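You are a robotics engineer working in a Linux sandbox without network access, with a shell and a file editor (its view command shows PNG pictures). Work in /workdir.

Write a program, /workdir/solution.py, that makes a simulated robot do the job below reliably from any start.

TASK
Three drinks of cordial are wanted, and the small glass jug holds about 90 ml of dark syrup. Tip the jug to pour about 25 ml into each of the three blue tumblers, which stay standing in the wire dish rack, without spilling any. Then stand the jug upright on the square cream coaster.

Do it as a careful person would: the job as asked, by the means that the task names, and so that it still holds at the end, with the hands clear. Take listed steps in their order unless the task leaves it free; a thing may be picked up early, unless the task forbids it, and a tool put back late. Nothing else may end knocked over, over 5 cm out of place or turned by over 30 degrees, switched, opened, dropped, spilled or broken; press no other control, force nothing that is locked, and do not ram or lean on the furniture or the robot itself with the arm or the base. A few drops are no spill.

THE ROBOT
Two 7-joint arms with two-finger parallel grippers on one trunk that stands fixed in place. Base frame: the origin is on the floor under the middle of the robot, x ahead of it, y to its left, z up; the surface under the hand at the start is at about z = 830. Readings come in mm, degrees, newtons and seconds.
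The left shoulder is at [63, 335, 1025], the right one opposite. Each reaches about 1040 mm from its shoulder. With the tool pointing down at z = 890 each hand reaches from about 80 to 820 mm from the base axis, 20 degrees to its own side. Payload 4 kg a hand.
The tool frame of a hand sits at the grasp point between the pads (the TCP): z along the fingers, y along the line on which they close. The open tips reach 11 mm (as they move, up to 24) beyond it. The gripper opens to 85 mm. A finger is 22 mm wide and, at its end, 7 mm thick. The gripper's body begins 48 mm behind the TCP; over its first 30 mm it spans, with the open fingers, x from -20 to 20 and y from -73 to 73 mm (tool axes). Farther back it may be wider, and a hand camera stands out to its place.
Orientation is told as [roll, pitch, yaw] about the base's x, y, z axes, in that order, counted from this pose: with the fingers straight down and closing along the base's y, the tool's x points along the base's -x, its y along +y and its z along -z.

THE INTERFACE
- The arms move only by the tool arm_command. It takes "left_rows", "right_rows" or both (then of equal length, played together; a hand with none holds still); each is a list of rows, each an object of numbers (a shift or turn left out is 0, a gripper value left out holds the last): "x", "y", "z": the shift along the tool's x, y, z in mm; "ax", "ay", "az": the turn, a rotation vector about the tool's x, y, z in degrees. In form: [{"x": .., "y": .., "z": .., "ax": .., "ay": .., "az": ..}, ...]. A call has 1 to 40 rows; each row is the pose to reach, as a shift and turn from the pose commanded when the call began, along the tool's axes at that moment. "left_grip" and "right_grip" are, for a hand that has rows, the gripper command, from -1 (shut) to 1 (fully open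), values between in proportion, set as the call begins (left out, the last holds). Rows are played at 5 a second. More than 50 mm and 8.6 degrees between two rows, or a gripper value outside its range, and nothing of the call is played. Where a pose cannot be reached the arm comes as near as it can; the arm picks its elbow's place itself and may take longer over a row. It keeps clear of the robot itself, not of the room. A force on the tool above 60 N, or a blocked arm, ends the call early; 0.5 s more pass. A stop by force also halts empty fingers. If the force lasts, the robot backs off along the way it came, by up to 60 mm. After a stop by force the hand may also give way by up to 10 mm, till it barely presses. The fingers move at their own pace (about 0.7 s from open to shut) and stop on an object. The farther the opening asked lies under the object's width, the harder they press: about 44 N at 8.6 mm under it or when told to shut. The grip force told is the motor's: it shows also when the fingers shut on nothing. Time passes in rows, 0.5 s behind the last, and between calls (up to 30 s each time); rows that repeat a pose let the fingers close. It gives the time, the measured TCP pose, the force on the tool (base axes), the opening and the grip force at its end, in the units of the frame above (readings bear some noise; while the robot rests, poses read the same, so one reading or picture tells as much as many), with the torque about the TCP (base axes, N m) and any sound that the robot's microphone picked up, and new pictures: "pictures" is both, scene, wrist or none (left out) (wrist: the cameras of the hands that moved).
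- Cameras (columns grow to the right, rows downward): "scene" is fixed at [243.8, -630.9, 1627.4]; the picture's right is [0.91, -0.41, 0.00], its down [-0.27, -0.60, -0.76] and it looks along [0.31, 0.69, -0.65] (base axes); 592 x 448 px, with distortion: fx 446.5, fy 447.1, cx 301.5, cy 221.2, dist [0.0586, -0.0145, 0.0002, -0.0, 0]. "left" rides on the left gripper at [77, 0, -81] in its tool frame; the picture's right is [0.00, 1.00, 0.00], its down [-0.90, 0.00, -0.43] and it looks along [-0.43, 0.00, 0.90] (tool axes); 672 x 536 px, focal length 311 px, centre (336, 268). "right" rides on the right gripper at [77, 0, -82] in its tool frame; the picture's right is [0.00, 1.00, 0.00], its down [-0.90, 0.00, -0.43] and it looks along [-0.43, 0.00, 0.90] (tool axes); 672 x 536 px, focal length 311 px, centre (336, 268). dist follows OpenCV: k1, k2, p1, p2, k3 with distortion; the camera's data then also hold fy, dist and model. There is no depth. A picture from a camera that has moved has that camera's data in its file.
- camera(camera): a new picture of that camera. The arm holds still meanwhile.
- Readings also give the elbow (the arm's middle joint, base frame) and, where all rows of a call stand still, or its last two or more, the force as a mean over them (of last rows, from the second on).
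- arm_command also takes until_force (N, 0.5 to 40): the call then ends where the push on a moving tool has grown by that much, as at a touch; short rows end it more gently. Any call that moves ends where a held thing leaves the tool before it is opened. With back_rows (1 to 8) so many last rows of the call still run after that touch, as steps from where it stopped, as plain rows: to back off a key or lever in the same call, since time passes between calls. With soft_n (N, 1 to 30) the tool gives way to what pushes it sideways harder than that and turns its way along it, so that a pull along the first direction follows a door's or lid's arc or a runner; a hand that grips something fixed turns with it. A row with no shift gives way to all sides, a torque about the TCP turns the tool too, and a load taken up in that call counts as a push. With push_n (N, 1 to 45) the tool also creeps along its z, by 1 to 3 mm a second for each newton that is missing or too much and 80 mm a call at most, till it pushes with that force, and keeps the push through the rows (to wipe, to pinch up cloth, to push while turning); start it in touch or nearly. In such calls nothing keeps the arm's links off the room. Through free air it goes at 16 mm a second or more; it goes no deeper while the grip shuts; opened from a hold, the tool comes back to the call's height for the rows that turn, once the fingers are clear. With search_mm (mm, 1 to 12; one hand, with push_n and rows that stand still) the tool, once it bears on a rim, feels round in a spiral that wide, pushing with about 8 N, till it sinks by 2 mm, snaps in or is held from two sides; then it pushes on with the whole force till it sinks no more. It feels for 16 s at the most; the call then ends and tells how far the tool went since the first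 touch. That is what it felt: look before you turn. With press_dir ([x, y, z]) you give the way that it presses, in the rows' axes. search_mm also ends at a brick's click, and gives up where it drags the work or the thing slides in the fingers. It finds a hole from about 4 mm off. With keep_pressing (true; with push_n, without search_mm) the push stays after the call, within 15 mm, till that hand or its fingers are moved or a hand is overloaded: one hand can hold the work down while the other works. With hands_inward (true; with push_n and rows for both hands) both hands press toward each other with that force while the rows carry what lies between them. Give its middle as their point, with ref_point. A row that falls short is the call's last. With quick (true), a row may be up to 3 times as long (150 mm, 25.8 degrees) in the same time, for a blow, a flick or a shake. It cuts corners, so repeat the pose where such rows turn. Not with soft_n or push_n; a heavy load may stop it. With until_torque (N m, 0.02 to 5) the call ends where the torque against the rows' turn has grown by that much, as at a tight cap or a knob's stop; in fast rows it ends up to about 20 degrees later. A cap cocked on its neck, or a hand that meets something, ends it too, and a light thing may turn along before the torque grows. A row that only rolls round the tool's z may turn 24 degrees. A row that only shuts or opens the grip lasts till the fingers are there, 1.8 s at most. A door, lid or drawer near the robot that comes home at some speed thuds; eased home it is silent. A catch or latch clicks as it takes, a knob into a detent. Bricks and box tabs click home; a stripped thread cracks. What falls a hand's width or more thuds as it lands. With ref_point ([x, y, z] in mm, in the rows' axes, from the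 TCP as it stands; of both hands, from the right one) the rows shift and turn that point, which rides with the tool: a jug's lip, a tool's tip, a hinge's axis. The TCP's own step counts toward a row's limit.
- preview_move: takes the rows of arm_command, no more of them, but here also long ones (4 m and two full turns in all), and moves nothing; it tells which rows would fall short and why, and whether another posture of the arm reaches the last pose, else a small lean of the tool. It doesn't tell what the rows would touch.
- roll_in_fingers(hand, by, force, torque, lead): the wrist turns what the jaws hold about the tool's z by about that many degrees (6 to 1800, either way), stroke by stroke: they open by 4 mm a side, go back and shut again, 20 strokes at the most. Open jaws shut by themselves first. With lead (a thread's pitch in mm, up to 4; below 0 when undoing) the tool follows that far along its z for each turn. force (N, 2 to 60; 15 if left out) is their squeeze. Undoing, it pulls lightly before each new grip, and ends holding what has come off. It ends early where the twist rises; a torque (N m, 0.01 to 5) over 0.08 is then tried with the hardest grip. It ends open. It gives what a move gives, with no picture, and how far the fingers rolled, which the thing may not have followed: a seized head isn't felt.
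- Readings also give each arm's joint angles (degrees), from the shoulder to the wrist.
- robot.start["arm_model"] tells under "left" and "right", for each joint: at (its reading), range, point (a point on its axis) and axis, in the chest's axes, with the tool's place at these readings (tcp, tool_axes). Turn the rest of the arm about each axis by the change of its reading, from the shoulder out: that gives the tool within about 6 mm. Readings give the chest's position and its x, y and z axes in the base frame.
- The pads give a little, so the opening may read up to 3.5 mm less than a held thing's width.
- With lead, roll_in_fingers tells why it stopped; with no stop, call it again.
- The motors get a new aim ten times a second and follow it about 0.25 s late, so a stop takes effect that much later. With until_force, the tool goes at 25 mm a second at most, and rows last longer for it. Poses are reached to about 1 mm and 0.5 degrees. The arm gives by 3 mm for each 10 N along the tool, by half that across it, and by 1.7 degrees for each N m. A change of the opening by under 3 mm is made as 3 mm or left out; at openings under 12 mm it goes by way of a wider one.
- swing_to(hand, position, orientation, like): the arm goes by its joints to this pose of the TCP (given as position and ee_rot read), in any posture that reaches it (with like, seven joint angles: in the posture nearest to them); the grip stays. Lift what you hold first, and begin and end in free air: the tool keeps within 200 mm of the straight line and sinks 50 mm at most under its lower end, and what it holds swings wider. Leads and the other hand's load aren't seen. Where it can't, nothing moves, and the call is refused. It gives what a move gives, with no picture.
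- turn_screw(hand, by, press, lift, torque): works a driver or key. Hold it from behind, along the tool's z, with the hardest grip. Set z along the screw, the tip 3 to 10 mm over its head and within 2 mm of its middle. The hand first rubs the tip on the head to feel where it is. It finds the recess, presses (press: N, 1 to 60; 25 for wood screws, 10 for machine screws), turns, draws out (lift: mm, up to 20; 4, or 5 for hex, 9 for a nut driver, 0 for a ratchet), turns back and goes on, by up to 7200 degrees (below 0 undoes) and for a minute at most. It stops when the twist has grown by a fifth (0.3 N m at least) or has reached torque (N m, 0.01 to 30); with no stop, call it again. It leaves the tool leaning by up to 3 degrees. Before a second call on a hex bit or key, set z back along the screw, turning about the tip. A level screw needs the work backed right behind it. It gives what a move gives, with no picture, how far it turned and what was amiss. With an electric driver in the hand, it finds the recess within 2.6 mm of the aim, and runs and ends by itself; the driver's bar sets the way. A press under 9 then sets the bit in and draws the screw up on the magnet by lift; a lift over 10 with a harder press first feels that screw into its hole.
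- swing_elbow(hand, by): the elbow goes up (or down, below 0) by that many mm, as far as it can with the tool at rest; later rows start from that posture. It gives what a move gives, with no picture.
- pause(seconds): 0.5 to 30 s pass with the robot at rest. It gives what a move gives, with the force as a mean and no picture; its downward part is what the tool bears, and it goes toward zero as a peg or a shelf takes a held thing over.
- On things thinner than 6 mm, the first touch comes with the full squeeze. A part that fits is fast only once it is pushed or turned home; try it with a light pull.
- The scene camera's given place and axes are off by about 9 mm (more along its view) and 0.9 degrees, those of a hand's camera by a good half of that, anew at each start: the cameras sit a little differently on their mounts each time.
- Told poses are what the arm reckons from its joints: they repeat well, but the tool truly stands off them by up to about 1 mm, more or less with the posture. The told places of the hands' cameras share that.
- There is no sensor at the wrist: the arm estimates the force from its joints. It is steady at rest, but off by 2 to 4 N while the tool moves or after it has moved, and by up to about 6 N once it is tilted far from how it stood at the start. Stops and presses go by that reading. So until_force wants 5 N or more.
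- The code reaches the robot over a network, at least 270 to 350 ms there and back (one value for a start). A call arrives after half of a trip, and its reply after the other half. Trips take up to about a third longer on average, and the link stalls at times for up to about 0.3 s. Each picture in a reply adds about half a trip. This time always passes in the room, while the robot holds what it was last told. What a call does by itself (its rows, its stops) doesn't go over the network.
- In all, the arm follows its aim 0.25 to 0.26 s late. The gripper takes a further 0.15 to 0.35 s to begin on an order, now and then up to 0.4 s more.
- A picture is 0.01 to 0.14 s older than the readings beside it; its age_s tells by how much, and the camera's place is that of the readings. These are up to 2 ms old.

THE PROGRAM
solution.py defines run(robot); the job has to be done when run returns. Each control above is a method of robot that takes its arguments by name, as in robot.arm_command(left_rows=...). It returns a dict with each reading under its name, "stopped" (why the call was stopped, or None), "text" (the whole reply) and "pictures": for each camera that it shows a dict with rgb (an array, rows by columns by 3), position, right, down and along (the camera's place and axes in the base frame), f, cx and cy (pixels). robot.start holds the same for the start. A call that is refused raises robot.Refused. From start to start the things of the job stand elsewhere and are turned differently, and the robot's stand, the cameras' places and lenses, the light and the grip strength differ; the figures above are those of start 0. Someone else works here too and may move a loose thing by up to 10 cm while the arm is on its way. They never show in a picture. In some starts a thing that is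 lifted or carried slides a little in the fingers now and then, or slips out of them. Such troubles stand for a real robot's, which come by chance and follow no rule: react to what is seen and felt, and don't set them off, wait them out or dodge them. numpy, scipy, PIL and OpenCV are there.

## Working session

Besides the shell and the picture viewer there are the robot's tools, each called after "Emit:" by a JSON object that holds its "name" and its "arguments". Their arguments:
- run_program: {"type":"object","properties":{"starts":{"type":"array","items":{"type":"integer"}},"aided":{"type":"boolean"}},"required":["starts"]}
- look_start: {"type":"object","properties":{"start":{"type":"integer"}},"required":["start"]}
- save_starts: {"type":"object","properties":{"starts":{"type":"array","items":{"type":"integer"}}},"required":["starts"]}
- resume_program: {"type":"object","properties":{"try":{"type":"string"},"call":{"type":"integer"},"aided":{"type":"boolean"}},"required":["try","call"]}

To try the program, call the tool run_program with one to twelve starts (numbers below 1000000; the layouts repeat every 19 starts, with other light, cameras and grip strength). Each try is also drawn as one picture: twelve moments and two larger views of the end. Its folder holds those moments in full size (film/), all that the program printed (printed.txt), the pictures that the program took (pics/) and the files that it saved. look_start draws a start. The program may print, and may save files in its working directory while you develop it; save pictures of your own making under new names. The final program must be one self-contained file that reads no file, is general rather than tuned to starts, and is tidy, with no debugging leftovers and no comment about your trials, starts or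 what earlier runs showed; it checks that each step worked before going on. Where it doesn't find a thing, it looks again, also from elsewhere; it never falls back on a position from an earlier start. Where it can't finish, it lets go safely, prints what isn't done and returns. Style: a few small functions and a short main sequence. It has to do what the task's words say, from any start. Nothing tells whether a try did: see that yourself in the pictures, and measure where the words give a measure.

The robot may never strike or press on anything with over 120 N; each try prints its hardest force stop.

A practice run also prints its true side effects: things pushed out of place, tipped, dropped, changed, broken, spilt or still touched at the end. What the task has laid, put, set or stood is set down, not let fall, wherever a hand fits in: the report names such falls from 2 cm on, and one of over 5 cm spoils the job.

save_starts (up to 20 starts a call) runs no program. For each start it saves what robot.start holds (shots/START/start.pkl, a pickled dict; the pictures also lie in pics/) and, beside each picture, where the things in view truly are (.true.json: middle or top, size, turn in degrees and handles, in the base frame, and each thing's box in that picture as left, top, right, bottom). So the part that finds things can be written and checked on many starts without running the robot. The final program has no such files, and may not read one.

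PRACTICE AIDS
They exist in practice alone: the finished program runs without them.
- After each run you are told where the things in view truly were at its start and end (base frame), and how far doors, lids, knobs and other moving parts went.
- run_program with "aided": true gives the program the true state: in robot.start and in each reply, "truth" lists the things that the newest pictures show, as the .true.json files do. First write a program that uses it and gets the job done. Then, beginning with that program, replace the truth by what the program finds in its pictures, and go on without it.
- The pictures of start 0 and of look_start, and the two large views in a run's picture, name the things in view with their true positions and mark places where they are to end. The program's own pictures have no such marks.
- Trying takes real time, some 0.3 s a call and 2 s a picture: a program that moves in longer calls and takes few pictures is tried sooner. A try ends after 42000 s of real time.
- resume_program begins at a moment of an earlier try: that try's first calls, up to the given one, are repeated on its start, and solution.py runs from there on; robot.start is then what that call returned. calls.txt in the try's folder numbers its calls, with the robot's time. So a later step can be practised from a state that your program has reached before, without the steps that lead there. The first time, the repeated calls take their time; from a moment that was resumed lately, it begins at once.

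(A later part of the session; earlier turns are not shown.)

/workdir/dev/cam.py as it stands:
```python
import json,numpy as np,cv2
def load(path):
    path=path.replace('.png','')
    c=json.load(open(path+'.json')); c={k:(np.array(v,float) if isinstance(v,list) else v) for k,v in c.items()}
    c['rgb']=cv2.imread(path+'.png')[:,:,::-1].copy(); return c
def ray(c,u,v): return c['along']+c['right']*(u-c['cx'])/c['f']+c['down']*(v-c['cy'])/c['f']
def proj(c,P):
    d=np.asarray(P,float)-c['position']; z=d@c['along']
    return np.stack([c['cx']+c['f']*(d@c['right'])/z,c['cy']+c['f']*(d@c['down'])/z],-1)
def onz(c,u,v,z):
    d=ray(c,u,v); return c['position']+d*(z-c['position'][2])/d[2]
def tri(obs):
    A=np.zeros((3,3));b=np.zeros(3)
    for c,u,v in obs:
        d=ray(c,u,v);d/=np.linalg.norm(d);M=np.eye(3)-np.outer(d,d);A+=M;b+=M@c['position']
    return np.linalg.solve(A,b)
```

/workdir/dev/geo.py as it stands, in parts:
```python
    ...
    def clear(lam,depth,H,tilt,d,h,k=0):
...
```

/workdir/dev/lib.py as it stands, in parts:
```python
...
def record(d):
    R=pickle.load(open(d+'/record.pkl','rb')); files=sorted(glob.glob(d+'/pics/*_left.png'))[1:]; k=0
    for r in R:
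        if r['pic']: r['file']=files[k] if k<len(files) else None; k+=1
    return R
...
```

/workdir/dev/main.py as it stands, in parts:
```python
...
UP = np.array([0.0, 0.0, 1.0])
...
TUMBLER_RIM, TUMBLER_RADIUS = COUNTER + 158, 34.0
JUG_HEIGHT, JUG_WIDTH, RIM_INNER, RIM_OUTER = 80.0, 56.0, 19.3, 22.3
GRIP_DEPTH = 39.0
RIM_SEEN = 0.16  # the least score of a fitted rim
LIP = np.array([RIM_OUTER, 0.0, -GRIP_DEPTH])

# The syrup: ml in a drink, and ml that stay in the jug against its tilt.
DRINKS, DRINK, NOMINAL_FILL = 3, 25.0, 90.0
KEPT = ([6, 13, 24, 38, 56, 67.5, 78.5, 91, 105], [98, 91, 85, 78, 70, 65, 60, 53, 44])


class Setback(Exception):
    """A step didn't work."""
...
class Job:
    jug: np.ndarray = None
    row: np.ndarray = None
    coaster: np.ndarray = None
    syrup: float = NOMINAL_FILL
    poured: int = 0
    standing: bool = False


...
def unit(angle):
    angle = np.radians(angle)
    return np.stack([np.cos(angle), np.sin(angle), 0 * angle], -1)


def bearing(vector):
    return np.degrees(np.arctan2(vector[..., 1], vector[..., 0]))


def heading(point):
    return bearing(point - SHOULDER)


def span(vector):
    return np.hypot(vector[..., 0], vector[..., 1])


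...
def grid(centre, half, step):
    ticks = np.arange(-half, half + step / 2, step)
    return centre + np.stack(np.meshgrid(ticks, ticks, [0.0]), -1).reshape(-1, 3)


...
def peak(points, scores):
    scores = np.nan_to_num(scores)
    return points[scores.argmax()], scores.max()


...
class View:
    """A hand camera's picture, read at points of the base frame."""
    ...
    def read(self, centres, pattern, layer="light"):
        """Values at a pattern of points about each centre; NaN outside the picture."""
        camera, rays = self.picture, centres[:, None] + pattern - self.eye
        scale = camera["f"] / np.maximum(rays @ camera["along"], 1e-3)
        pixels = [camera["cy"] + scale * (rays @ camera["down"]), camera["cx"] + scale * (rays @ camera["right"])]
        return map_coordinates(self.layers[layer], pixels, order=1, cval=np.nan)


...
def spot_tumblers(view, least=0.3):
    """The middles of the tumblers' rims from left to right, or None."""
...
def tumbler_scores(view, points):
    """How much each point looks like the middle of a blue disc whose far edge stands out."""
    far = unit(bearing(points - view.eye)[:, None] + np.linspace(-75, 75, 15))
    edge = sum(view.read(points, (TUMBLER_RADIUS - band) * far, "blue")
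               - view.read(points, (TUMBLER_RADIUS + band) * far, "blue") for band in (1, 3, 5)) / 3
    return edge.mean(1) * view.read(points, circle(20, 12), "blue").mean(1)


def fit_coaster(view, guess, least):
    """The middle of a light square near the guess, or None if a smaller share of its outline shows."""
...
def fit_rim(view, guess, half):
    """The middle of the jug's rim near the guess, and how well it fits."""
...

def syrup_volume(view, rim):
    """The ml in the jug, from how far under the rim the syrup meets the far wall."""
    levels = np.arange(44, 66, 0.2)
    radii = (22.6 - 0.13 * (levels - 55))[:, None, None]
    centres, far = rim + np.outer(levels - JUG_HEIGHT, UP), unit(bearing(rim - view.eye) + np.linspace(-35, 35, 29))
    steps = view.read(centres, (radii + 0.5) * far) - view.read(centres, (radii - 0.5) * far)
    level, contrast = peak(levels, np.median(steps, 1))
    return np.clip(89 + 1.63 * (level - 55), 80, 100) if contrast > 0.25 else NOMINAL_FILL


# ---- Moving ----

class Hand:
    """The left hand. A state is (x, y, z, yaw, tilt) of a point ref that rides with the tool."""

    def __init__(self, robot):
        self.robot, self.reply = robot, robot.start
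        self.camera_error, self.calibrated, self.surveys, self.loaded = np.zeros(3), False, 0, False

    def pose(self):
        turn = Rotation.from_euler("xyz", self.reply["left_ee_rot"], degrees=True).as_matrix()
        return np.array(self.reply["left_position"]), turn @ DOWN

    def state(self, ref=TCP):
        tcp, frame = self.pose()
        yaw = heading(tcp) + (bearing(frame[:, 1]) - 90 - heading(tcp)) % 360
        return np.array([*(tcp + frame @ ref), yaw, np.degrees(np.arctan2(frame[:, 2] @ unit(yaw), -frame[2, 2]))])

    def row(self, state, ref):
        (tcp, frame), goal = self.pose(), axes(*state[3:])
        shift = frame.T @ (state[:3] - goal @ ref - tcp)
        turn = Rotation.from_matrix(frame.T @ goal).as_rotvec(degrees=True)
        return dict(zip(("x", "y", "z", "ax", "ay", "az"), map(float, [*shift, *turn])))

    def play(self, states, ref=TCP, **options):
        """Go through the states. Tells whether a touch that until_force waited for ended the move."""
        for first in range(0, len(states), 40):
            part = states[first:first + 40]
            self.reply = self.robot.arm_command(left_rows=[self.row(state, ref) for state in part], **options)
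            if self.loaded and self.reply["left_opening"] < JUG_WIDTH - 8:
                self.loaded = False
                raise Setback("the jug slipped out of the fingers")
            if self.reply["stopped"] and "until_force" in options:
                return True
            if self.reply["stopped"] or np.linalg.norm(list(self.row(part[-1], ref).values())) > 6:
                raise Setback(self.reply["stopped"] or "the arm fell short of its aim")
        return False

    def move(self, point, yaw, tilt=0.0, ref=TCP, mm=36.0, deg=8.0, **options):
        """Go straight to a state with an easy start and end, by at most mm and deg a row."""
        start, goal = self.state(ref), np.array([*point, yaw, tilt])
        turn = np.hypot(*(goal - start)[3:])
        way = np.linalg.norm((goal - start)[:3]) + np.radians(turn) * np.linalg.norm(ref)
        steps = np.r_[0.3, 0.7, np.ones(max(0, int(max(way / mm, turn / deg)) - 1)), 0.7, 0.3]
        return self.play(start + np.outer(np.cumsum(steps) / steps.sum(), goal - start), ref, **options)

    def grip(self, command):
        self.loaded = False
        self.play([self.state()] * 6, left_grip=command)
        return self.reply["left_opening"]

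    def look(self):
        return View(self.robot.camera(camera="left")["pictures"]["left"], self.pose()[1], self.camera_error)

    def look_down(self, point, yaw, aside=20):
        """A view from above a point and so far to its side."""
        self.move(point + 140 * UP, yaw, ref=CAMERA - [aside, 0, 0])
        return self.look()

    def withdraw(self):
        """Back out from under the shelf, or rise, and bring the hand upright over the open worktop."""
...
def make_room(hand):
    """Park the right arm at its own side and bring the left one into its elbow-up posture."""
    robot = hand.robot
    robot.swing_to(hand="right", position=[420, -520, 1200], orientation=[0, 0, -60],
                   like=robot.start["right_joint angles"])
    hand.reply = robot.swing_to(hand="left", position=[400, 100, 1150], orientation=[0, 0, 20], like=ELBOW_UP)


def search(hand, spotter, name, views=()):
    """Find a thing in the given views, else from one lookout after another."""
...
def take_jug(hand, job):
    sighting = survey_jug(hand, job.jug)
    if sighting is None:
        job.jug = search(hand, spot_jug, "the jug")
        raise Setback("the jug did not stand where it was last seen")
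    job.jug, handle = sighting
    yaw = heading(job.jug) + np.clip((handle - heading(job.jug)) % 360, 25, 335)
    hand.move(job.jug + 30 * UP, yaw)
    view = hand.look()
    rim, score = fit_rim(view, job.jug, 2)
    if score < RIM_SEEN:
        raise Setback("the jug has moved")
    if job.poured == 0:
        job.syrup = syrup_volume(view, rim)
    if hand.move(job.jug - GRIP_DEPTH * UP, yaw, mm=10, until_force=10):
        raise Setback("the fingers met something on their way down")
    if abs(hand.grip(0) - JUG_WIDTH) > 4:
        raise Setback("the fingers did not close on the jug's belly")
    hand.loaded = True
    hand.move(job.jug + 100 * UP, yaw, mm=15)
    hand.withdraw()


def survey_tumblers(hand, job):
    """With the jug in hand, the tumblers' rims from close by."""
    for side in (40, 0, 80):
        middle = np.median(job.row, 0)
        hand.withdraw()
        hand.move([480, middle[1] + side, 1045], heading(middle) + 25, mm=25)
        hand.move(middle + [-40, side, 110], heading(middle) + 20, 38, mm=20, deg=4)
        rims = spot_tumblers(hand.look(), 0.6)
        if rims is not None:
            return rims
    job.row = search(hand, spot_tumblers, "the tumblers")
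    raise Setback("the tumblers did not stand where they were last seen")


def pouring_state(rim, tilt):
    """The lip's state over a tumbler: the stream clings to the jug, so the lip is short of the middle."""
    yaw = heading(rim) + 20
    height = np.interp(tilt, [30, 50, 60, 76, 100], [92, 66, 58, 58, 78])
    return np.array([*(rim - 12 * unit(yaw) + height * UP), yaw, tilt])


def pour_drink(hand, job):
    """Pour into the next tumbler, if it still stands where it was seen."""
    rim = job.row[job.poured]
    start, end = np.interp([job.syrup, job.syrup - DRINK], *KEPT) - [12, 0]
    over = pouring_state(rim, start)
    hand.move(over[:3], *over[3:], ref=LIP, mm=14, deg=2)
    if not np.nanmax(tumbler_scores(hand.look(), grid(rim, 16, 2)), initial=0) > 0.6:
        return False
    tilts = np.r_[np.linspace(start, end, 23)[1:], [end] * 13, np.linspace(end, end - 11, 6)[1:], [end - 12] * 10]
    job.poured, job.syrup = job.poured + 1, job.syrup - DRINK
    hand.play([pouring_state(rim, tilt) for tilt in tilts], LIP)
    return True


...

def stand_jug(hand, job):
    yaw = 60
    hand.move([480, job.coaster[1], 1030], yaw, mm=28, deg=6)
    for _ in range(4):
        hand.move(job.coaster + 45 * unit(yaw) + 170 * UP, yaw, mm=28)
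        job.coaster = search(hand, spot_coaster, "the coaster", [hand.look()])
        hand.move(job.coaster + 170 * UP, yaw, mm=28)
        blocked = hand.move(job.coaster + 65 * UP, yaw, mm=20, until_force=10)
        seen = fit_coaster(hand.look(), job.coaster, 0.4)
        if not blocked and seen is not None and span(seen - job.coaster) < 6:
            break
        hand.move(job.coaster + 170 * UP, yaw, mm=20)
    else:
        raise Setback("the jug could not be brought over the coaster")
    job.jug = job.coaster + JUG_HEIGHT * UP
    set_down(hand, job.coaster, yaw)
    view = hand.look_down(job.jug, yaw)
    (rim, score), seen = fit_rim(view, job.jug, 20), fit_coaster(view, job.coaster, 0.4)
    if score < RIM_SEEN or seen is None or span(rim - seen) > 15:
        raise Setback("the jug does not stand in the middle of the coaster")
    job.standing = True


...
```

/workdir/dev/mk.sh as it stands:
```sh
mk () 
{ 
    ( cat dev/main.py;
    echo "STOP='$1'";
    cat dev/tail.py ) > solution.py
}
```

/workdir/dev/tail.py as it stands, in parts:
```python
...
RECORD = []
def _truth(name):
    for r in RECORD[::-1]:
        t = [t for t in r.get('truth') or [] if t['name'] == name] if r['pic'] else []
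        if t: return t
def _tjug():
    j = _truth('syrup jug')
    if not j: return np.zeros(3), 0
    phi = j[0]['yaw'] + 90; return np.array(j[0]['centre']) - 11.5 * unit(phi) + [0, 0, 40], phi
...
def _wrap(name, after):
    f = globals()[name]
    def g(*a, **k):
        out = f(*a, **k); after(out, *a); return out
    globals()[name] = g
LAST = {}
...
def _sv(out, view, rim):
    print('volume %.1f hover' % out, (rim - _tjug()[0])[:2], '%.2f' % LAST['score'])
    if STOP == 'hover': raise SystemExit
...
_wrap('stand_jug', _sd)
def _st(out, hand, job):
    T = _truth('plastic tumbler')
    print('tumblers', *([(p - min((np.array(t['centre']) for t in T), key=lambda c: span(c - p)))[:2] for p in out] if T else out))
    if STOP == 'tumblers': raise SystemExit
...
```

```bash
cd /workdir; python - <<'E'
s=open('dev/main.py').read()
def rep(old,new):
    global s
    assert s.count(old)==1,(s.count(old),old); s=s.replace(old,new)
def between(a,b,new):
    global s
    s=s[:s.index(a)]+new+(s[s.index(b):] if b else '')
rep('''JUG_HEIGHT, JUG_WIDTH, RIM_INNER, RIM_OUTER = 80.0, 56.0, 19.3, 22.3
GRIP_DEPTH = 39.0
RIM_SEEN = 0.16  # the least score of a fitted rim
LIP = np.array([RIM_OUTER, 0.0, -GRIP_DEPTH])
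''','''JUG_HEIGHT, JUG_WIDTH, RIM_INNER, RIM_OUTER, FOOT_RADIUS = 80.0, 56.0, 19.3, 22.3, 24.5
GRIP_DEPTH = 39.0
LIP = np.array([RIM_OUTER, 0.0, -GRIP_DEPTH])
RIM_SEEN, TUMBLER_SEEN = 0.16, 0.6  # the least scores from close by
''')
rep('''KEPT = ([6, 13, 24, 38, 56, 67.5, 78.5, 91, 105], [98, 91, 85, 78, 70, 65, 60, 53, 44])
''','''KEPT = ([6, 13, 24, 38, 58, 71, 82, 93, 105], [98, 91.3, 85.3, 78.4, 69.8, 65, 60, 53, 45])
BACK = 12.0  # so much less tilt stops the flow
''')
rep("    syrup: float = NOMINAL_FILL\n","    syrup: float = None\n")
between("def syrup_volume","# ---- Moving",'''def syrup_volume(view, rim):
    """The ml in the jug, from how far under the rim the syrup meets the far wall."""
    levels = np.arange(47, 65, 0.2)
    radii = (22.6 - 0.13 * (levels - 55))[:, None, None]
    centres, far = rim + np.outer(levels - JUG_HEIGHT, UP), unit(bearing(rim - view.eye) + np.linspace(-35, 35, 29))
    wall, syrup = (np.exp(view.read(centres, (radii + band) * far)) for band in (0.5, -0.5))
    level, contrast = peak(levels, np.median(wall - syrup, 1) / syrup.mean())
    return 89 + 1.63 * (level - 56) if contrast > 0.15 else NOMINAL_FILL


def arc_shift(view, pose, depth, radius, band):
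    """How far along the tool's x an arc of the held jug has shifted: an edge with calm beyond it."""
    tcp, frame = pose
    points, arc = grid(np.array([4.0, 0.0, depth]), 10, 0.2), unit(np.linspace(-45, 45, 31)) @ frame.T
    points = points[abs(points[:, 1]) < 4]
    rings = [view.read(tcp + points @ frame.T, (radius + step * band) * arc) for step in (-1, 1, 4, 7)]
    steps = np.minimum(abs(np.diff(rings, axis=0)), 0.15)
    shift, score = peak(points[:, 0], (steps[0] - steps[1:].max(0)).mean(1))
    return shift if score > 0.012 else np.nan


def jug_sag(view, pose, before):
    """How much less the jug is tipped than the hand; a mere slide shifts its foot and lip together."""
    foot = arc_shift(view, pose, JUG_HEIGHT - GRIP_DEPTH, FOOT_RADIUS, 0.45)
    lip = arc_shift(view, pose, -GRIP_DEPTH, RIM_INNER, -0.27)
    return np.nan_to_num(0.63 * foot - 0.46 * lip, nan=before)


''')
rep('''self.reply["left_opening"] < JUG_WIDTH - 8:''','''self.reply["left_finger_force"] < 5:''')
rep('''        self.camera_error, self.calibrated, self.surveys, self.loaded = np.zeros(3), False, 0, False
''','''        self.camera_error, self.calibrated, self.surveys = np.zeros(3), False, 0
        self.loaded, self.sag = False, 0.0
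''')
rep('''        self.play([self.state()] * 6, left_grip=command)
        return self.reply["left_opening"]
''','''        self.play([self.state()] * 6, left_grip=command)

    def slack(self):
        """How much narrower the grip is than the jug's belly."""
        return JUG_WIDTH - self.reply["left_opening"]
''')
between("    rim, score = fit_rim(view, job.jug, 2)","def survey_tumblers",'''    if fit_rim(view, job.jug, 2)[1] < RIM_SEEN:
        raise Setback("the jug has moved")
    job.syrup = job.syrup or syrup_volume(view, job.jug)
    if hand.move(job.jug - GRIP_DEPTH * UP, yaw, mm=10, until_force=10):
        raise Setback("the fingers met something on their way down")
    hand.grip(0)
    if abs(hand.slack()) > 5:
        raise Setback("the fingers did not close on the jug's belly")
    hand.loaded, hand.sag = True, 0.0
    hand.move(job.jug + 100 * UP, yaw, mm=15)


''')
rep("spot_tumblers(hand.look(), 0.6)","spot_tumblers(hand.look(), TUMBLER_SEEN)")
between("def survey_tumblers","def pouring_state",'''def survey_tumblers(hand, job):
    """With the jug in hand, find the tumblers' rims from close by. Tells whether they were seen."""
    for side in (40, 0, 80):
        middle = np.median(job.row, 0)
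        hand.withdraw()
        hand.move([480, middle[1] + side, 1045], heading(middle) + 25, mm=25)
        hand.move(middle + [-40, side, 110], heading(middle) + 20, 38, mm=20, deg=4)
        rims = spot_tumblers(hand.look(), TUMBLER_SEEN)
        if rims is not None:
            job.row = rims
            return True
    job.row = search(hand, spot_tumblers, "the tumblers")
    return False


''')
between("def pour_drink(","def stand_jug",'''def check_hold(hand, view):
    hand.sag = jug_sag(view, hand.pose(), hand.sag)
    if hand.slack() > 6 or not -4 < hand.sag < 9:
        raise Setback("the jug has slid too far in the fingers")


def pour_drink(hand, job):
    """Pour into the next tumbler, if it still stands where it was seen; top up if the jug sags meanwhile."""
    rim = job.row[job.poured]
    brimming, drained = np.interp(job.syrup - DRINK * (job.poured + np.arange(2)), *KEPT)
    over = pouring_state(rim, brimming - BACK + hand.sag)
    hand.move(over[:3], *over[3:], ref=LIP, mm=14, deg=2)
    view, near = hand.look(), grid(rim, 16, 2)
    if peak(near, tumbler_scores(view, near))[1] < TUMBLER_SEEN:
        return False
    check_hold(hand, view)
    for _ in range(3):
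        start, end = hand.state()[4], drained + hand.sag
        tilts = np.r_[np.linspace(start, end, 23)[1:], [end] * 13, np.linspace(end, end - BACK, 6)[1:], [end - BACK] * 8]
        hand.play([pouring_state(rim, tilt) for tilt in tilts], LIP)
        check_hold(hand, hand.look())
        if drained + hand.sag < end + 1.5:
            break
    job.poured += 1
    return True


def pour_drinks(hand, job):
    for _ in range(4):
        in_place = survey_tumblers(hand, job)
        while in_place and job.poured < DRINKS:
            in_place = pour_drink(hand, job)
        if in_place:
            return
    raise Setback("the jug could not be brought over a tumbler")


def set_down(hand, job, rim, yaw):
    """Lower the jug until it stands with its rim there, let go and rise; held by its neck, it hangs lower."""
    hand.move(rim - (GRIP_DEPTH + 12) * UP, yaw, mm=3, until_force=6)
    if hand.state()[2] > rim[2] - GRIP_DEPTH + 12 + 3 * hand.slack():
        raise Setback("the jug met something on its way down")
    job.jug = rim
    hand.grip(1)
    hand.move(rim + 70 * UP, yaw, mm=15)


''')
rep('''    yaw = 60
''','''    yaw = 60
    hand.withdraw()
''')
between("    job.jug = job.coaster + JUG_HEIGHT * UP",None,'''    set_down(hand, job, job.coaster + JUG_HEIGHT * UP, yaw)
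    view = hand.look_down(job.jug, yaw)
    (rim, score), seen = fit_rim(view, job.jug, 20), fit_coaster(view, job.coaster, 0.4)
    if score < RIM_SEEN or seen is None or span(rim - seen) > 15:
        raise Setback("the jug was not seen in the middle of the coaster")
    job.standing = True


def let_go(hand, job):
    """Put the jug back where it last stood if it is in hand, and take the open hand clear."""
    if hand.loaded:
        hand.withdraw()
        yaw = hand.state()[3]
        hand.move(job.jug + 100 * UP, yaw, mm=25)
        hand.move(job.jug + 10 * UP, yaw, mm=15)
        set_down(hand, job, job.jug, yaw)
    else:
        hand.grip(1)
    hand.withdraw()


def attempt(hand, job):
    """Do what is left of the job, from and to an empty hand."""
    try:
        take_jug(hand, job)
        if job.poured < DRINKS:
            pour_drinks(hand, job)
        stand_jug(hand, job)
    except (Setback, hand.robot.Refused) as setback:
        print("Setback:", setback)
    let_go(hand, job)


def run(robot):
    hand, job = Hand(robot), Job()
    views = [View(robot.start["pictures"][side]) for side in ("right", "left")]
    try:
        make_room(hand)
        job.jug = search(hand, spot_jug, "the jug", views)
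        job.row = search(hand, spot_tumblers, "the tumblers", views)
        job.coaster = search(hand, spot_coaster, "the coaster", views)
        for _ in range(8):
            attempt(hand, job)
            if job.standing:
                return
    except (Setback, robot.Refused) as setback:
        print("Stopped:", setback)
    print(f"Not done: {DRINKS - job.poured} drinks are still to pour, and the jug was not seen standing on the coaster.")
''')
open('dev/main.py','w').write(s)
t=open('dev/tail.py').read()
t=t.replace("print('volume %.1f hover' % out, (rim - _tjug()[0])[:2], '%.2f' % LAST['score'])","print('volume %.1f hover' % out, '%.2f' % LAST['score'])")
t=t.replace("for p in out] if T else out))","for p in job.row] if T else job.row), out)")
t=t.replace("def _st(",'''def _ch(out, hand, view):
    j = _truth('syrup jug'); print('sag %.1f(%s)' % (hand.sag, '%.1f' % (hand.state()[4] - j[0]['tilt']) if j else ''), end=' ')
_wrap('check_hold', _ch)
def _st(''')
open('dev/tail.py','w').write(t)
E
cd dev; python - <<'E'
from t21 import *
D=pickle.load(open('/tmp/D.pkl','rb'))
V=[syrup_volume(view(HV[-1],e),rim) for d,e,rim,j,O,HV in D]; print(np.array(V),np.std(V))
import time; t=time.time(); T=[s for s in S if s['tilt']>5]
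G=np.array([jug_sag(View(load(s['file']),s['M'],s['e']),(s['p'],s['M']),99) for s in T]); print((time.time()-t)/len(T))
e=G-[s['sag'] for s in T]; print(e.mean(),e.std(),e.min(),e.max())
E
```

```text
[88.3 89.7 91.6 89.3 87.  90.6 88.7 88.  88.7 90.3 88.3 88.  88.7 90.  89.  88.3 89.3 91.  89.  88. ] 1.1107944724385497
0.07129034525911573
0.15343250147093337 0.5362335636776401 -1.1260000000000103 1.2619831951327964
```

```bash
cd /workdir; cat > dev/hob.py <<'E'

def pour_drinks(hand, job):
    global tumbler_scores
    tumbler_scores = lambda view, points: np.ones(len(points))
    job.row = np.array([[640, 330, 988.]] * 3)
    hand.withdraw(); hand.move([520, 330, 1060], 25); hand.move([620, 330, 1090], 25, 38, mm=20, deg=4)
    while job.poured < 3:
        pour_drink(hand, job); print('after call', len(RECORD))
    hand.play([pouring_state(job.row[0], t) for t in np.r_[np.linspace(80, 125, 30), [125] * 30]], LIP)
    raise SystemExit
E
. dev/mk.sh; mk none; cat dev/hob.py >> solution.py; python -c "import solution"
```

```text
(no output)
```

Emit:
{"name": "run_program", "arguments": {"starts": [1003,54321,777777], "aided": true}}

```text
start 1003: the program ran to its end; ended at 107 s after 37 calls; force stops 0; side effects: spilled 89 ml or g; spilled 89 ml, and the words allow no drop; syrup jug is still touched; something was spilt; picture: runs/027_start1003/film.png
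truly, at the start (base frame, mm): syrup jug middle [318.0, -57.0, 870.0], turned 144.0 degrees; plastic tumbler middle [758.0, -30.0, 913.0], turned 0.0 degrees; plastic tumbler middle [758.0, -110.0, 913.0], turned 0.0 degrees; plastic tumbler middle [758.0, -190.0, 913.0], turned 0.0 degrees; pulp coaster middle [650.0, 116.0, 837.0], turned 11.0 degrees; induction hob right up button middle [355.0, 155.0, 838.0], slid to -0.0 (shut 0.0, open 2.0); induction hob power button middle [355.0, 65.0, 838.0], slid to -0.0 (shut 0.0, open 2.0); induction hob right down button middle [355.0, 195.0, 838.0], slid to -0.0 (shut 0.0, open 2.0); induction hob right zone button middle [355.0, 245.0, 838.0], slid to -0.0 (shut 0.0, open 2.0); dish cloth middle [504.0, -152.0, 831.0], its own corners [[395.0, -13.0, 831.0], [391.0, -280.0, 831.0], [605.0, -287.0, 831.0], [609.0, -20.0, 832.0]], 100% lying open; skimmer middle [748.0, -220.0, 1369.0], turned -90.0 degrees; chopstick pot middle [668.0, -130.0, 903.0], turned 0.0 degrees
truly, at the end (base frame, mm): syrup jug middle [367.0, 27.0, 1015.0], turned -85.0 degrees; pulp coaster middle [650.0, 116.0, 837.0], turned 11.0 degrees; induction hob power button middle [355.0, 65.0, 838.0], slid to -0.0 (shut 0.0, open 2.0); induction hob right up button middle [355.0, 155.0, 838.0], slid to -0.0 (shut 0.0, open 2.0); induction hob right down button middle [355.0, 195.0, 838.0], slid to -0.0 (shut 0.0, open 2.0); induction hob right zone button middle [355.0, 245.0, 838.0], slid to -0.0 (shut 0.0, open 2.0); dish cloth middle [504.0, -152.0, 831.0], its own corners [[395.0, -13.0, 831.0], [391.0, -280.0, 831.0], [605.0, -287.0, 831.0], [609.0, -20.0, 832.0]], 100% lying open; chopstick drawer middle [441.0, -110.0, 710.0],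 slid to 0.0 (shut 0.0, open 351.0); chopstick pot middle [668.0, -130.0, 903.0], turned 0.0 degrees; wooden spatula middle [752.0, -329.0, 1331.0], turned -90.0 degrees; induction hob left up button middle [355.0, 425.0, 838.0], slid to -0.0 (shut 0.0, open 2.0); dish rack middle [718.0, -150.0, 892.0], turned -90.0 degrees
truly, parts that move: induction hob right up button slides from 0 (shut) to 2 (open) mm: -0 at the start, -0 to -0 on the way, -0 at the end; induction hob power button slides from 0 (shut) to 2 (open) mm: -0 at the start, -0 to -0 on the way, -0 at the end; induction hob right down button slides from 0 (shut) to 2 (open) mm: -0 at the start, -0 to -0 on the way, -0 at the end; induction hob right zone button slides from 0 (shut) to 2 (open) mm: -0 at the start, -0 to -0 on the way, -0 at the end; chopstick drawer slides from 0 (shut) to 351 (open) mm: 0 at the start, 0 to 0 on the way, 0 at the end; bowl drawer slides from 0 (shut) to 351 (open) mm: 0 at the start, 0 to 0 on the way, 0 at the end; induction hob left up button slides from 0 (shut) to 2 (open) mm: -0 at the start, -0 to -0 on the way, -0 at the end; induction hob left down button slides from 0 (shut) to 2 (open) mm: -0 at the start, -0 to -0 on the way, -0 at the end
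survey merit 0.24 cam [-0.1 -0.5 -1.5] [0.3 0.2 0. ] handle 2
volume 89.7 hover 0.35
sag 0.1(0.0) sag 0.4(0.6) after call 23
sag 0.4(0.6) sag 0.2(0.1) after call 28
sag 0.1(0.7) sag 0.0(0.3) after call 33
Setback: stopped in row 26 (left hand): the arm was blocked (forearm on something outside); the commanded pose is now the measured one
Stopped: the arm fell short of its aim
Not done: 0 drinks are still to pour, and the jug was not seen standing on the coaster.

start 54321: the program ran to its end; ended at 107 s after 37 calls; force stops 0; side effects: spilled 89 ml or g; spilled 89 ml, and the words allow no drop; syrup jug is still touched; something was spilt; picture: runs/027_start54321/film.png
truly, at the start (base frame, mm): syrup jug middle [380.0, -215.0, 870.0], turned 119.0 degrees; plastic tumbler middle [808.0, 20.0, 913.0], turned 0.0 degrees; plastic tumbler middle [808.0, -60.0, 913.0], turned 0.0 degrees; plastic tumbler middle [808.0, -140.0, 913.0], turned 0.0 degrees; pulp coaster middle [689.0, 324.0, 837.0], turned -172.0 degrees; induction hob power button middle [405.0, 115.0, 838.0], slid to -0.0 (shut 0.0, open 2.0); induction hob right up button middle [405.0, 205.0, 838.0], slid to -0.0 (shut 0.0, open 2.0); induction hob right down button middle [405.0, 245.0, 838.0], slid to -0.0 (shut 0.0, open 2.0); induction hob right zone button middle [405.0, 295.0, 838.0], slid to -0.0 (shut 0.0, open 2.0); dish cloth middle [554.0, -102.0, 831.0], its own corners [[445.0, 37.0, 831.0], [441.0, -230.0, 831.0], [655.0, -237.0, 831.0], [659.0, 30.0, 832.0]], 100% lying open
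truly, at the end (base frame, mm): syrup jug middle [444.0, 40.0, 1024.0], turned -72.0 degrees; plastic tumbler middle [808.0, 20.0, 913.0], turned 0.0 degrees; plastic tumbler middle [808.0, -60.0, 913.0], turned 0.0 degrees; plastic tumbler middle [808.0, -140.0, 913.0], turned 0.0 degrees; pulp coaster middle [689.0, 324.0, 837.0], turned -172.0 degrees; induction hob power button middle [405.0, 115.0, 838.0], slid to -0.0 (shut 0.0, open 2.0); induction hob right up button middle [405.0, 205.0, 838.0], slid to -0.0 (shut 0.0, open 2.0); dish cloth middle [554.0, -102.0, 831.0], its own corners [[445.0, 37.0, 831.0], [441.0, -230.0, 831.0], [655.0, -237.0, 831.0], [659.0, 30.0, 832.0]], 100% lying open; induction hob right down button middle [405.0, 245.0, 838.0], slid to -0.0 (shut 0.0, open 2.0); induction hob right zone button middle [405.0, 295.0, 838.0], slid to -0.0 (shut 0.0, open 2.0); chopstick pot middle [718.0, -80.0, 903.0], turned 0.0 degrees; chopstick drawer middle [491.0, -60.0, 710.0], slid to 0.0 (shut 0.0, open 351.0); dish rack middle [768.0, -100.0, 892.0], turned -90.0 degrees; steel cup middle [748.0, -220.0, 888.0], turned 0.0 degrees; kitchen tap middle [800.0, -572.0, 986.0], turned to -0.0 degrees (shut 0.0, open 28.0)
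truly, parts that move: induction hob power button slides from 0 (shut) to 2 (open) mm: -0 at the start, -0 to -0 on the way, -0 at the end; induction hob right up button slides from 0 (shut) to 2 (open) mm: -0 at the start, -0 to -0 on the way, -0 at the end; induction hob right down button slides from 0 (shut) to 2 (open) mm: -0 at the start, -0 to -0 on the way, -0 at the end; induction hob right zone button slides from 0 (shut) to 2 (open) mm: -0 at the start, -0 to -0 on the way, -0 at the end; kitchen tap turns from 0 (shut) to 28 (open) degrees: -0 at the start, -0 to -0 on the way, -0 at the end; chopstick drawer slides from 0 (shut) to 351 (open) mm: 0 at the start, 0 to 0 on the way, 0 at the end; bowl drawer slides from 0 (shut) to 351 (open) mm: 0 at the start, 0 to 0 on the way, 0 at the end
survey merit 0.32 cam [1.4 2.8 3. ] [ 1.1 -0.   0. ] handle 1
volume 89.7 hover 0.23
sag -0.1(-0.6) sag 0.8(-0.8) after call 23
sag -0.1(0.0) sag -0.2(-0.4) after call 28
sag -0.1(-0.5) sag -0.1(-0.5) after call 33
Setback: stopped in row 28 (left hand): the arm was blocked (forearm on something outside); the commanded pose is now the measured one
Stopped: the arm fell short of its aim
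Not done: 0 drinks are still to pour, and the jug was not seen standing on the coaster.

start 777777: the program ran to its end; ended at 103 s after 37 calls; force stops 0; side effects: spilled 89 ml or g; spilled 89 ml, and the words allow no drop; syrup jug is still touched; something was spilt; picture: runs/027_start777777/film.png
truly, at the start (base frame, mm): syrup jug middle [307.0, -207.0, 870.0], turned 3.0 degrees; plastic tumbler middle [758.0, -30.0, 913.0], turned 0.0 degrees; plastic tumbler middle [758.0, -110.0, 913.0], turned 0.0 degrees; plastic tumbler middle [758.0, -190.0, 913.0], turned 0.0 degrees; pulp coaster middle [553.0, 108.0, 837.0], turned 75.0 degrees; induction hob right up button middle [355.0, 155.0, 838.0], slid to -0.0 (shut 0.0, open 2.0); induction hob power button middle [355.0, 65.0, 838.0], slid to -0.0 (shut 0.0, open 2.0); induction hob right down button middle [355.0, 195.0, 838.0], slid to -0.0 (shut 0.0, open 2.0); induction hob right zone button middle [355.0, 245.0, 838.0], slid to -0.0 (shut 0.0, open 2.0); skimmer middle [748.0, -220.0, 1369.0], turned -90.0 degrees; dish cloth middle [504.0, -152.0, 831.0], its own corners [[395.0, -13.0, 831.0], [391.0, -280.0, 831.0], [605.0, -287.0, 831.0], [609.0, -20.0, 832.0]], 100% lying open
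truly, at the end (base frame, mm): syrup jug middle [398.0, 34.0, 1026.0], turned -70.0 degrees; plastic tumbler middle [758.0, -30.0, 913.0], turned 0.0 degrees; plastic tumbler middle [758.0, -110.0, 913.0], turned 0.0 degrees; plastic tumbler middle [758.0, -190.0, 913.0], turned 0.0 degrees; pulp coaster middle [553.0, 108.0, 837.0], turned 75.0 degrees; induction hob power button middle [355.0, 65.0, 838.0], slid to -0.0 (shut 0.0, open 2.0); induction hob right up button middle [355.0, 155.0, 838.0], slid to -0.0 (shut 0.0, open 2.0); induction hob right down button middle [355.0, 195.0, 838.0], slid to -0.0 (shut 0.0, open 2.0); induction hob right zone button middle [355.0, 245.0, 838.0], slid to -0.0 (shut 0.0, open 2.0); dish cloth middle [504.0, -152.0, 831.0], its own corners [[395.0, -13.0, 831.0], [391.0, -280.0, 831.0], [605.0, -287.0, 831.0], [609.0, -20.0, 832.0]], 100% lying open; chopstick pot middle [668.0, -130.0, 903.0], turned 0.0 degrees; chopstick drawer middle [441.0, -110.0, 710.0], slid to 0.0 (shut 0.0, open 351.0); kitchen tap middle [750.0, -622.0, 986.0], turned to -0.0 degrees (shut 0.0, open 28.0); dish rack middle [718.0, -150.0, 892.0], turned -90.0 degrees; induction hob left up button middle [355.0, 425.0, 838.0], slid to -0.0 (shut 0.0, open 2.0)
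truly, parts that move: induction hob right up button slides from 0 (shut) to 2 (open) mm: -0 at the start, -0 to -0 on the way, -0 at the end; induction hob power button slides from 0 (shut) to 2 (open) mm: -0 at the start, -0 to -0 on the way, -0 at the end; induction hob right down button slides from 0 (shut) to 2 (open) mm: -0 at the start, -0 to -0 on the way, -0 at the end; induction hob right zone button slides from 0 (shut) to 2 (open) mm: -0 at the start, -0 to -0 on the way, -0 at the end; kitchen tap turns from 0 (shut) to 28 (open) degrees: -0 at the start, -0 to -0 on the way, -0 at the end; chopstick drawer slides from 0 (shut) to 351 (open) mm: 0 at the start, 0 to 0 on the way, 0 at the end; bowl drawer slides from 0 (shut) to 351 (open) mm: 0 at the start, 0 to 0 on the way, 0 at the end; induction hob left up button slides from 0 (shut) to 2 (open) mm: -0 at the start, -0 to -0 on the way, -0 at the end
survey merit 0.32 cam [-4.2  3.1 -1.5] [ 0.8 -2.1  0. ] handle -1
volume 89.0 hover 0.30
sag -0.6(0.3) sag -0.5(0.1) after call 23
sag -0.6(0.1) sag -0.6(-0.1) after call 28
sag -0.4(-0.4) sag -0.4(-0.5) after call 33
Setback: stopped in row 26 (left hand): the arm was blocked (forearm on something outside); the commanded pose is now the measured one
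Stopped: the arm fell short of its aim
Not done: 0 drinks are still to pour, and the jug was not seen standing on the coaster.
```

```bash
cd /workdir; python dev/lib.py runs/027_start1003 | tail -n 5 | cut -c1-150; python - <<'E'
import pickle
for r in pickle.load(open('runs/027_start1003/record.pkl','rb'))[-5:]: print(r['left_joint angles'], r['left_ee_rot'], r['text'].split('\n')[-1][:150])
E
printf 'def run(robot):\n    robot.pause(seconds=0.5)\n' > solution.py
```

```text
pour_drinks/pour_drink*                   88.4 [ 669  340 1062] q4 127 q7  102 F [ 2 -3 -1] op 55.6 jug [-12.4  -2.1   1.3] tilt 78/78.3 
pour_drinks                               95.7 [ 650  336 1112] q4 127 q7  101 F [ 0 -5 -1] op 55.6  stopped in row 26 (left hand): the arm was blocke
let_go                                   100.4 [ 480  336 1069] q4 123 q7  142 F [ 3 -3 -1] op 55.6  
let_go                                   103.1 [ 480  336 1045] q4  89 q7  150 F [2 0 0] op 54.9  
let_go                                   107.2 [ 355   27 1017] q4  93 q7   71 F [ 0  0 -1] op 53.9  
[67.2, 61.4, 90.2, 127.1, 20.8, -36.2, 102.3] [0.0, -78.3, 19.4] taken
[64.8, 104.8, 94.1, 127.4, -37.3, -40.8, 101.1] [-175.4, -62.8, -164.6] stopped in row 26 (left hand): the arm was blocked (forearm on something outside); the commanded pose is now the measured one
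[148.6, 9.3, 145.4, 122.7, 20.2, 29.4, 141.8] [0.1, -40.0, 19.2] stops so far: 1
[143.9, -19.3, 135.5, 89.2, 13.5, 77.0, 150.4] [-0.3, 0.0, 19.8] stops so far: 1
[175.3, -44.9, 88.3, 93.2, 45.0, 88.8, 71.3] [-0.2, -0.1, 19.9] stops so far: 1
```

Emit:
{"name": "resume_program", "arguments": {"try": "027_start777777", "call": 23}}

```text
start 777777: the program ran to its end; ended at 59 s after 1 calls; force stops 0; side effects: syrup jug tipped; spilled 24 ml or g; spilled 24 ml, and the words allow no drop; syrup jug is still touched; something was spilt; picture: runs/028_start777777/film.png
truly, at the start (base frame, mm): syrup jug middle [307.0, -207.0, 870.0], turned 3.0 degrees; plastic tumbler middle [758.0, -30.0, 913.0], turned 0.0 degrees; plastic tumbler middle [758.0, -110.0, 913.0], turned 0.0 degrees; plastic tumbler middle [758.0, -190.0, 913.0], turned 0.0 degrees; pulp coaster middle [553.0, 108.0, 837.0], turned 75.0 degrees; induction hob right up button middle [355.0, 155.0, 838.0], slid to -0.0 (shut 0.0, open 2.0); induction hob power button middle [355.0, 65.0, 838.0], slid to -0.0 (shut 0.0, open 2.0); induction hob right down button middle [355.0, 195.0, 838.0], slid to -0.0 (shut 0.0, open 2.0); induction hob right zone button middle [355.0, 245.0, 838.0], slid to -0.0 (shut 0.0, open 2.0); skimmer middle [748.0, -220.0, 1369.0], turned -90.0 degrees; dish cloth middle [504.0, -152.0, 831.0], its own corners [[395.0, -13.0, 831.0], [391.0, -280.0, 831.0], [605.0, -287.0, 831.0], [609.0, -20.0, 832.0]], 100% lying open
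truly, at the end (base frame, mm): syrup jug middle [679.0, 345.0, 1056.0], turned -70.0 degrees; plastic tumbler middle [758.0, -30.0, 913.0], turned 0.0 degrees; plastic tumbler middle [758.0, -110.0, 913.0], turned 0.0 degrees; plastic tumbler middle [758.0, -190.0, 913.0], turned 0.0 degrees; pulp coaster middle [553.0, 108.0, 837.0], turned 75.0 degrees; induction hob left up button middle [355.0, 425.0, 838.0], slid to -0.0 (shut 0.0, open 2.0); induction hob right zone button middle [355.0, 245.0, 838.0], slid to -0.0 (shut 0.0, open 2.0); induction hob left down button middle [355.0, 465.0, 838.0], slid to -0.0 (shut 0.0, open 2.0); induction hob right down button middle [355.0, 195.0, 838.0], slid to -0.0 (shut 0.0, open 2.0); kitchen tap middle [750.0, -622.0, 986.0], turned to -0.0 degrees (shut 0.0, open 28.0); induction hob left zone button middle [355.0, 515.0, 838.0], slid to -0.0 (shut 0.0, open 2.0); induction hob right up button middle [355.0, 155.0, 838.0], slid to -0.0 (shut 0.0, open 2.0)
truly, parts that move: induction hob right up button slides from 0 (shut) to 2 (open) mm: -0 at the start, -0 to -0 on the way, -0 at the end; induction hob power button slides from 0 (shut) to 2 (open) mm: -0 at the start, -0 to -0 on the way, -0 at the end; induction hob right down button slides from 0 (shut) to 2 (open) mm: -0 at the start, -0 to -0 on the way, -0 at the end; induction hob right zone button slides from 0 (shut) to 2 (open) mm: -0 at the start, -0 to -0 on the way, -0 at the end; kitchen tap turns from 0 (shut) to 28 (open) degrees: -0 at the start, -0 to -0 on the way, -0 at the end; chopstick drawer slides from 0 (shut) to 351 (open) mm: 0 at the start, 0 to 0 on the way, 0 at the end; bowl drawer slides from 0 (shut) to 351 (open) mm: 0 at the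 start, 0 to 0 on the way, 0 at the end; induction hob left up button slides from 0 (shut) to 2 (open) mm: -0 at the start, -0 to -0 on the way, -0 at the end
```

Emit:
{"name": "resume_program", "arguments": {"try": "027_start777777", "call": 28}}

```text
start 777777: the program ran to its end; ended at 73 s after 1 calls; force stops 0; side effects: syrup jug tipped; spilled 49 ml or g; spilled 49 ml, and the words allow no drop; syrup jug is still touched; something was spilt; picture: runs/029_start777777/film.png
truly, at the start (base frame, mm): syrup jug middle [307.0, -207.0, 870.0], turned 3.0 degrees; plastic tumbler middle [758.0, -30.0, 913.0], turned 0.0 degrees; plastic tumbler middle [758.0, -110.0, 913.0], turned 0.0 degrees; plastic tumbler middle [758.0, -190.0, 913.0], turned 0.0 degrees; pulp coaster middle [553.0, 108.0, 837.0], turned 75.0 degrees; induction hob right up button middle [355.0, 155.0, 838.0], slid to -0.0 (shut 0.0, open 2.0); induction hob power button middle [355.0, 65.0, 838.0], slid to -0.0 (shut 0.0, open 2.0); induction hob right down button middle [355.0, 195.0, 838.0], slid to -0.0 (shut 0.0, open 2.0); induction hob right zone button middle [355.0, 245.0, 838.0], slid to -0.0 (shut 0.0, open 2.0); skimmer middle [748.0, -220.0, 1369.0], turned -90.0 degrees; dish cloth middle [504.0, -152.0, 831.0], its own corners [[395.0, -13.0, 831.0], [391.0, -280.0, 831.0], [605.0, -287.0, 831.0], [609.0, -20.0, 832.0]], 100% lying open
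truly, at the end (base frame, mm): syrup jug middle [677.0, 344.0, 1062.0], turned -71.0 degrees; plastic tumbler middle [758.0, -30.0, 913.0], turned 0.0 degrees; plastic tumbler middle [758.0, -110.0, 913.0], turned 0.0 degrees; plastic tumbler middle [758.0, -190.0, 913.0], turned 0.0 degrees; pulp coaster middle [553.0, 108.0, 837.0], turned 75.0 degrees; induction hob left up button middle [355.0, 425.0, 838.0], slid to -0.0 (shut 0.0, open 2.0); induction hob right zone button middle [355.0, 245.0, 838.0], slid to -0.0 (shut 0.0, open 2.0); induction hob left down button middle [355.0, 465.0, 838.0], slid to -0.0 (shut 0.0, open 2.0); kitchen tap middle [750.0, -622.0, 986.0], turned to -0.0 degrees (shut 0.0, open 28.0); induction hob right down button middle [355.0, 195.0, 838.0], slid to -0.0 (shut 0.0, open 2.0); induction hob left zone button middle [355.0, 515.0, 838.0], slid to -0.0 (shut 0.0, open 2.0); induction hob right up button middle [355.0, 155.0, 838.0], slid to -0.0 (shut 0.0, open 2.0)
truly, parts that move: induction hob right up button slides from 0 (shut) to 2 (open) mm: -0 at the start, -0 to -0 on the way, -0 at the end; induction hob power button slides from 0 (shut) to 2 (open) mm: -0 at the start, -0 to -0 on the way, -0 at the end; induction hob right down button slides from 0 (shut) to 2 (open) mm: -0 at the start, -0 to -0 on the way, -0 at the end; induction hob right zone button slides from 0 (shut) to 2 (open) mm: -0 at the start, -0 to -0 on the way, -0 at the end; induction hob left up button slides from 0 (shut) to 2 (open) mm: -0 at the start, -0 to -0 on the way, -0 at the end; induction hob left down button slides from 0 (shut) to 2 (open) mm: -0 at the start, -0 to -0 on the way, -0 at the end; kitchen tap turns from 0 (shut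) to 28 (open) degrees: -0 at the start, -0 to -0 on the way, -0 at the end; induction hob left zone button slides from 0 (shut) to 2 (open) mm: -0 at the start, -0 to -0 on the way, -0 at the end
```

Emit:
{"name": "resume_program", "arguments": {"try": "027_start777777", "call": 33}}

```text
start 777777: the program ran to its end; ended at 87 s after 1 calls; force stops 0; side effects: syrup jug tipped; spilled 75 ml or g; spilled 75 ml, and the words allow no drop; syrup jug is still touched; something was spilt; picture: runs/030_start777777/film.png
truly, at the start (base frame, mm): syrup jug middle [307.0, -207.0, 870.0], turned 3.0 degrees; plastic tumbler middle [758.0, -30.0, 913.0], turned 0.0 degrees; plastic tumbler middle [758.0, -110.0, 913.0], turned 0.0 degrees; plastic tumbler middle [758.0, -190.0, 913.0], turned 0.0 degrees; pulp coaster middle [553.0, 108.0, 837.0], turned 75.0 degrees; induction hob right up button middle [355.0, 155.0, 838.0], slid to -0.0 (shut 0.0, open 2.0); induction hob power button middle [355.0, 65.0, 838.0], slid to -0.0 (shut 0.0, open 2.0); induction hob right down button middle [355.0, 195.0, 838.0], slid to -0.0 (shut 0.0, open 2.0); induction hob right zone button middle [355.0, 245.0, 838.0], slid to -0.0 (shut 0.0, open 2.0); skimmer middle [748.0, -220.0, 1369.0], turned -90.0 degrees; dish cloth middle [504.0, -152.0, 831.0], its own corners [[395.0, -13.0, 831.0], [391.0, -280.0, 831.0], [605.0, -287.0, 831.0], [609.0, -20.0, 832.0]], 100% lying open
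truly, at the end (base frame, mm): syrup jug middle [673.0, 343.0, 1075.0], turned -71.0 degrees; plastic tumbler middle [758.0, -30.0, 913.0], turned 0.0 degrees; plastic tumbler middle [758.0, -110.0, 913.0], turned 0.0 degrees; plastic tumbler middle [758.0, -190.0, 913.0], turned 0.0 degrees; pulp coaster middle [553.0, 108.0, 837.0], turned 75.0 degrees; induction hob left up button middle [355.0, 425.0, 838.0], slid to -0.0 (shut 0.0, open 2.0); induction hob right zone button middle [355.0, 245.0, 838.0], slid to -0.0 (shut 0.0, open 2.0); induction hob left down button middle [355.0, 465.0, 838.0], slid to -0.0 (shut 0.0, open 2.0); kitchen tap middle [750.0, -622.0, 986.0], turned to -0.0 degrees (shut 0.0, open 28.0); induction hob right down button middle [355.0, 195.0, 838.0], slid to -0.0 (shut 0.0, open 2.0); induction hob left zone button middle [355.0, 515.0, 838.0], slid to -0.0 (shut 0.0, open 2.0); induction hob right up button middle [355.0, 155.0, 838.0], slid to -0.0 (shut 0.0, open 2.0); frying pan middle [778.0, 400.0, 1543.0], turned -90.0 degrees
truly, parts that move: induction hob right up button slides from 0 (shut) to 2 (open) mm: -0 at the start, -0 to -0 on the way, -0 at the end; induction hob power button slides from 0 (shut) to 2 (open) mm: -0 at the start, -0 to -0 on the way, -0 at the end; induction hob right down button slides from 0 (shut) to 2 (open) mm: -0 at the start, -0 to -0 on the way, -0 at the end; induction hob right zone button slides from 0 (shut) to 2 (open) mm: -0 at the start, -0 to -0 on the way, -0 at the end; induction hob left up button slides from 0 (shut) to 2 (open) mm: -0 at the start, -0 to -0 on the way, -0 at the end; induction hob left down button slides from 0 (shut) to 2 (open) mm: -0 at the start, -0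 to -0 on the way, -0 at the end; kitchen tap turns from 0 (shut) to 28 (open) degrees: -0 at the start, -0 to -0 on the way, -0 at the end; induction hob left zone button slides from 0 (shut) to 2 (open) mm: -0 at the start, -0 to -0 on the way, -0 at the end
```

```bash
cd /workdir; cat solution.py | head -5
```

```text
def run(robot):
    robot.pause(seconds=0.5)
```

Emit:
{"name": "resume_program", "arguments": {"try": "027_start1003", "call": 23}}

```text
start 1003: the program ran to its end; ended at 62 s after 1 calls; force stops 0; side effects: syrup jug tipped; spilled 26 ml or g; spilled 26 ml, and the words allow no drop; syrup jug is still touched; something was spilt; picture: runs/031_start1003/film.png
truly, at the start (base frame, mm): syrup jug middle [318.0, -57.0, 870.0], turned 144.0 degrees; plastic tumbler middle [758.0, -30.0, 913.0], turned 0.0 degrees; plastic tumbler middle [758.0, -110.0, 913.0], turned 0.0 degrees; plastic tumbler middle [758.0, -190.0, 913.0], turned 0.0 degrees; pulp coaster middle [650.0, 116.0, 837.0], turned 11.0 degrees; induction hob right up button middle [355.0, 155.0, 838.0], slid to -0.0 (shut 0.0, open 2.0); induction hob power button middle [355.0, 65.0, 838.0], slid to -0.0 (shut 0.0, open 2.0); induction hob right down button middle [355.0, 195.0, 838.0], slid to -0.0 (shut 0.0, open 2.0); induction hob right zone button middle [355.0, 245.0, 838.0], slid to -0.0 (shut 0.0, open 2.0); dish cloth middle [504.0, -152.0, 831.0], its own corners [[395.0, -13.0, 831.0], [391.0, -280.0, 831.0], [605.0, -287.0, 831.0], [609.0, -20.0, 832.0]], 100% lying open; skimmer middle [748.0, -220.0, 1369.0], turned -90.0 degrees; chopstick pot middle [668.0, -130.0, 903.0], turned 0.0 degrees
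truly, at the end (base frame, mm): syrup jug middle [680.0, 342.0, 1055.0], turned -73.0 degrees; pulp coaster middle [650.0, 116.0, 837.0], turned 11.0 degrees; induction hob left up button middle [355.0, 425.0, 838.0], slid to -0.0 (shut 0.0, open 2.0); induction hob right zone button middle [355.0, 245.0, 838.0], slid to -0.0 (shut 0.0, open 2.0); wooden spatula middle [752.0, -329.0, 1331.0], turned -90.0 degrees; induction hob left down button middle [355.0, 465.0, 838.0], slid to -0.0 (shut 0.0, open 2.0); induction hob right down button middle [355.0, 195.0, 838.0], slid to -0.0 (shut 0.0, open 2.0); induction hob left zone button middle [355.0, 515.0, 838.0], slid to -0.0 (shut 0.0, open 2.0); induction hob right up button middle [355.0, 155.0, 838.0], slid to -0.0 (shut 0.0, open 2.0)
truly, parts that move: induction hob right up button slides from 0 (shut) to 2 (open) mm: -0 at the start, -0 to -0 on the way, -0 at the end; induction hob power button slides from 0 (shut) to 2 (open) mm: -0 at the start, -0 to -0 on the way, -0 at the end; induction hob right down button slides from 0 (shut) to 2 (open) mm: -0 at the start, -0 to -0 on the way, -0 at the end; induction hob right zone button slides from 0 (shut) to 2 (open) mm: -0 at the start, -0 to -0 on the way, -0 at the end; chopstick drawer slides from 0 (shut) to 351 (open) mm: 0 at the start, 0 to 0 on the way, 0 at the end; bowl drawer slides from 0 (shut) to 351 (open) mm: 0 at the start, 0 to 0 on the way, 0 at the end; induction hob left up button slides from 0 (shut) to 2 (open) mm: -0 at the start, -0 to -0 on the way, -0 at the end; induction hob left down button slides from 0 (shut) to 2 (open) mm: -0 at the start, -0 to -0 on the way, -0 at the end
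```

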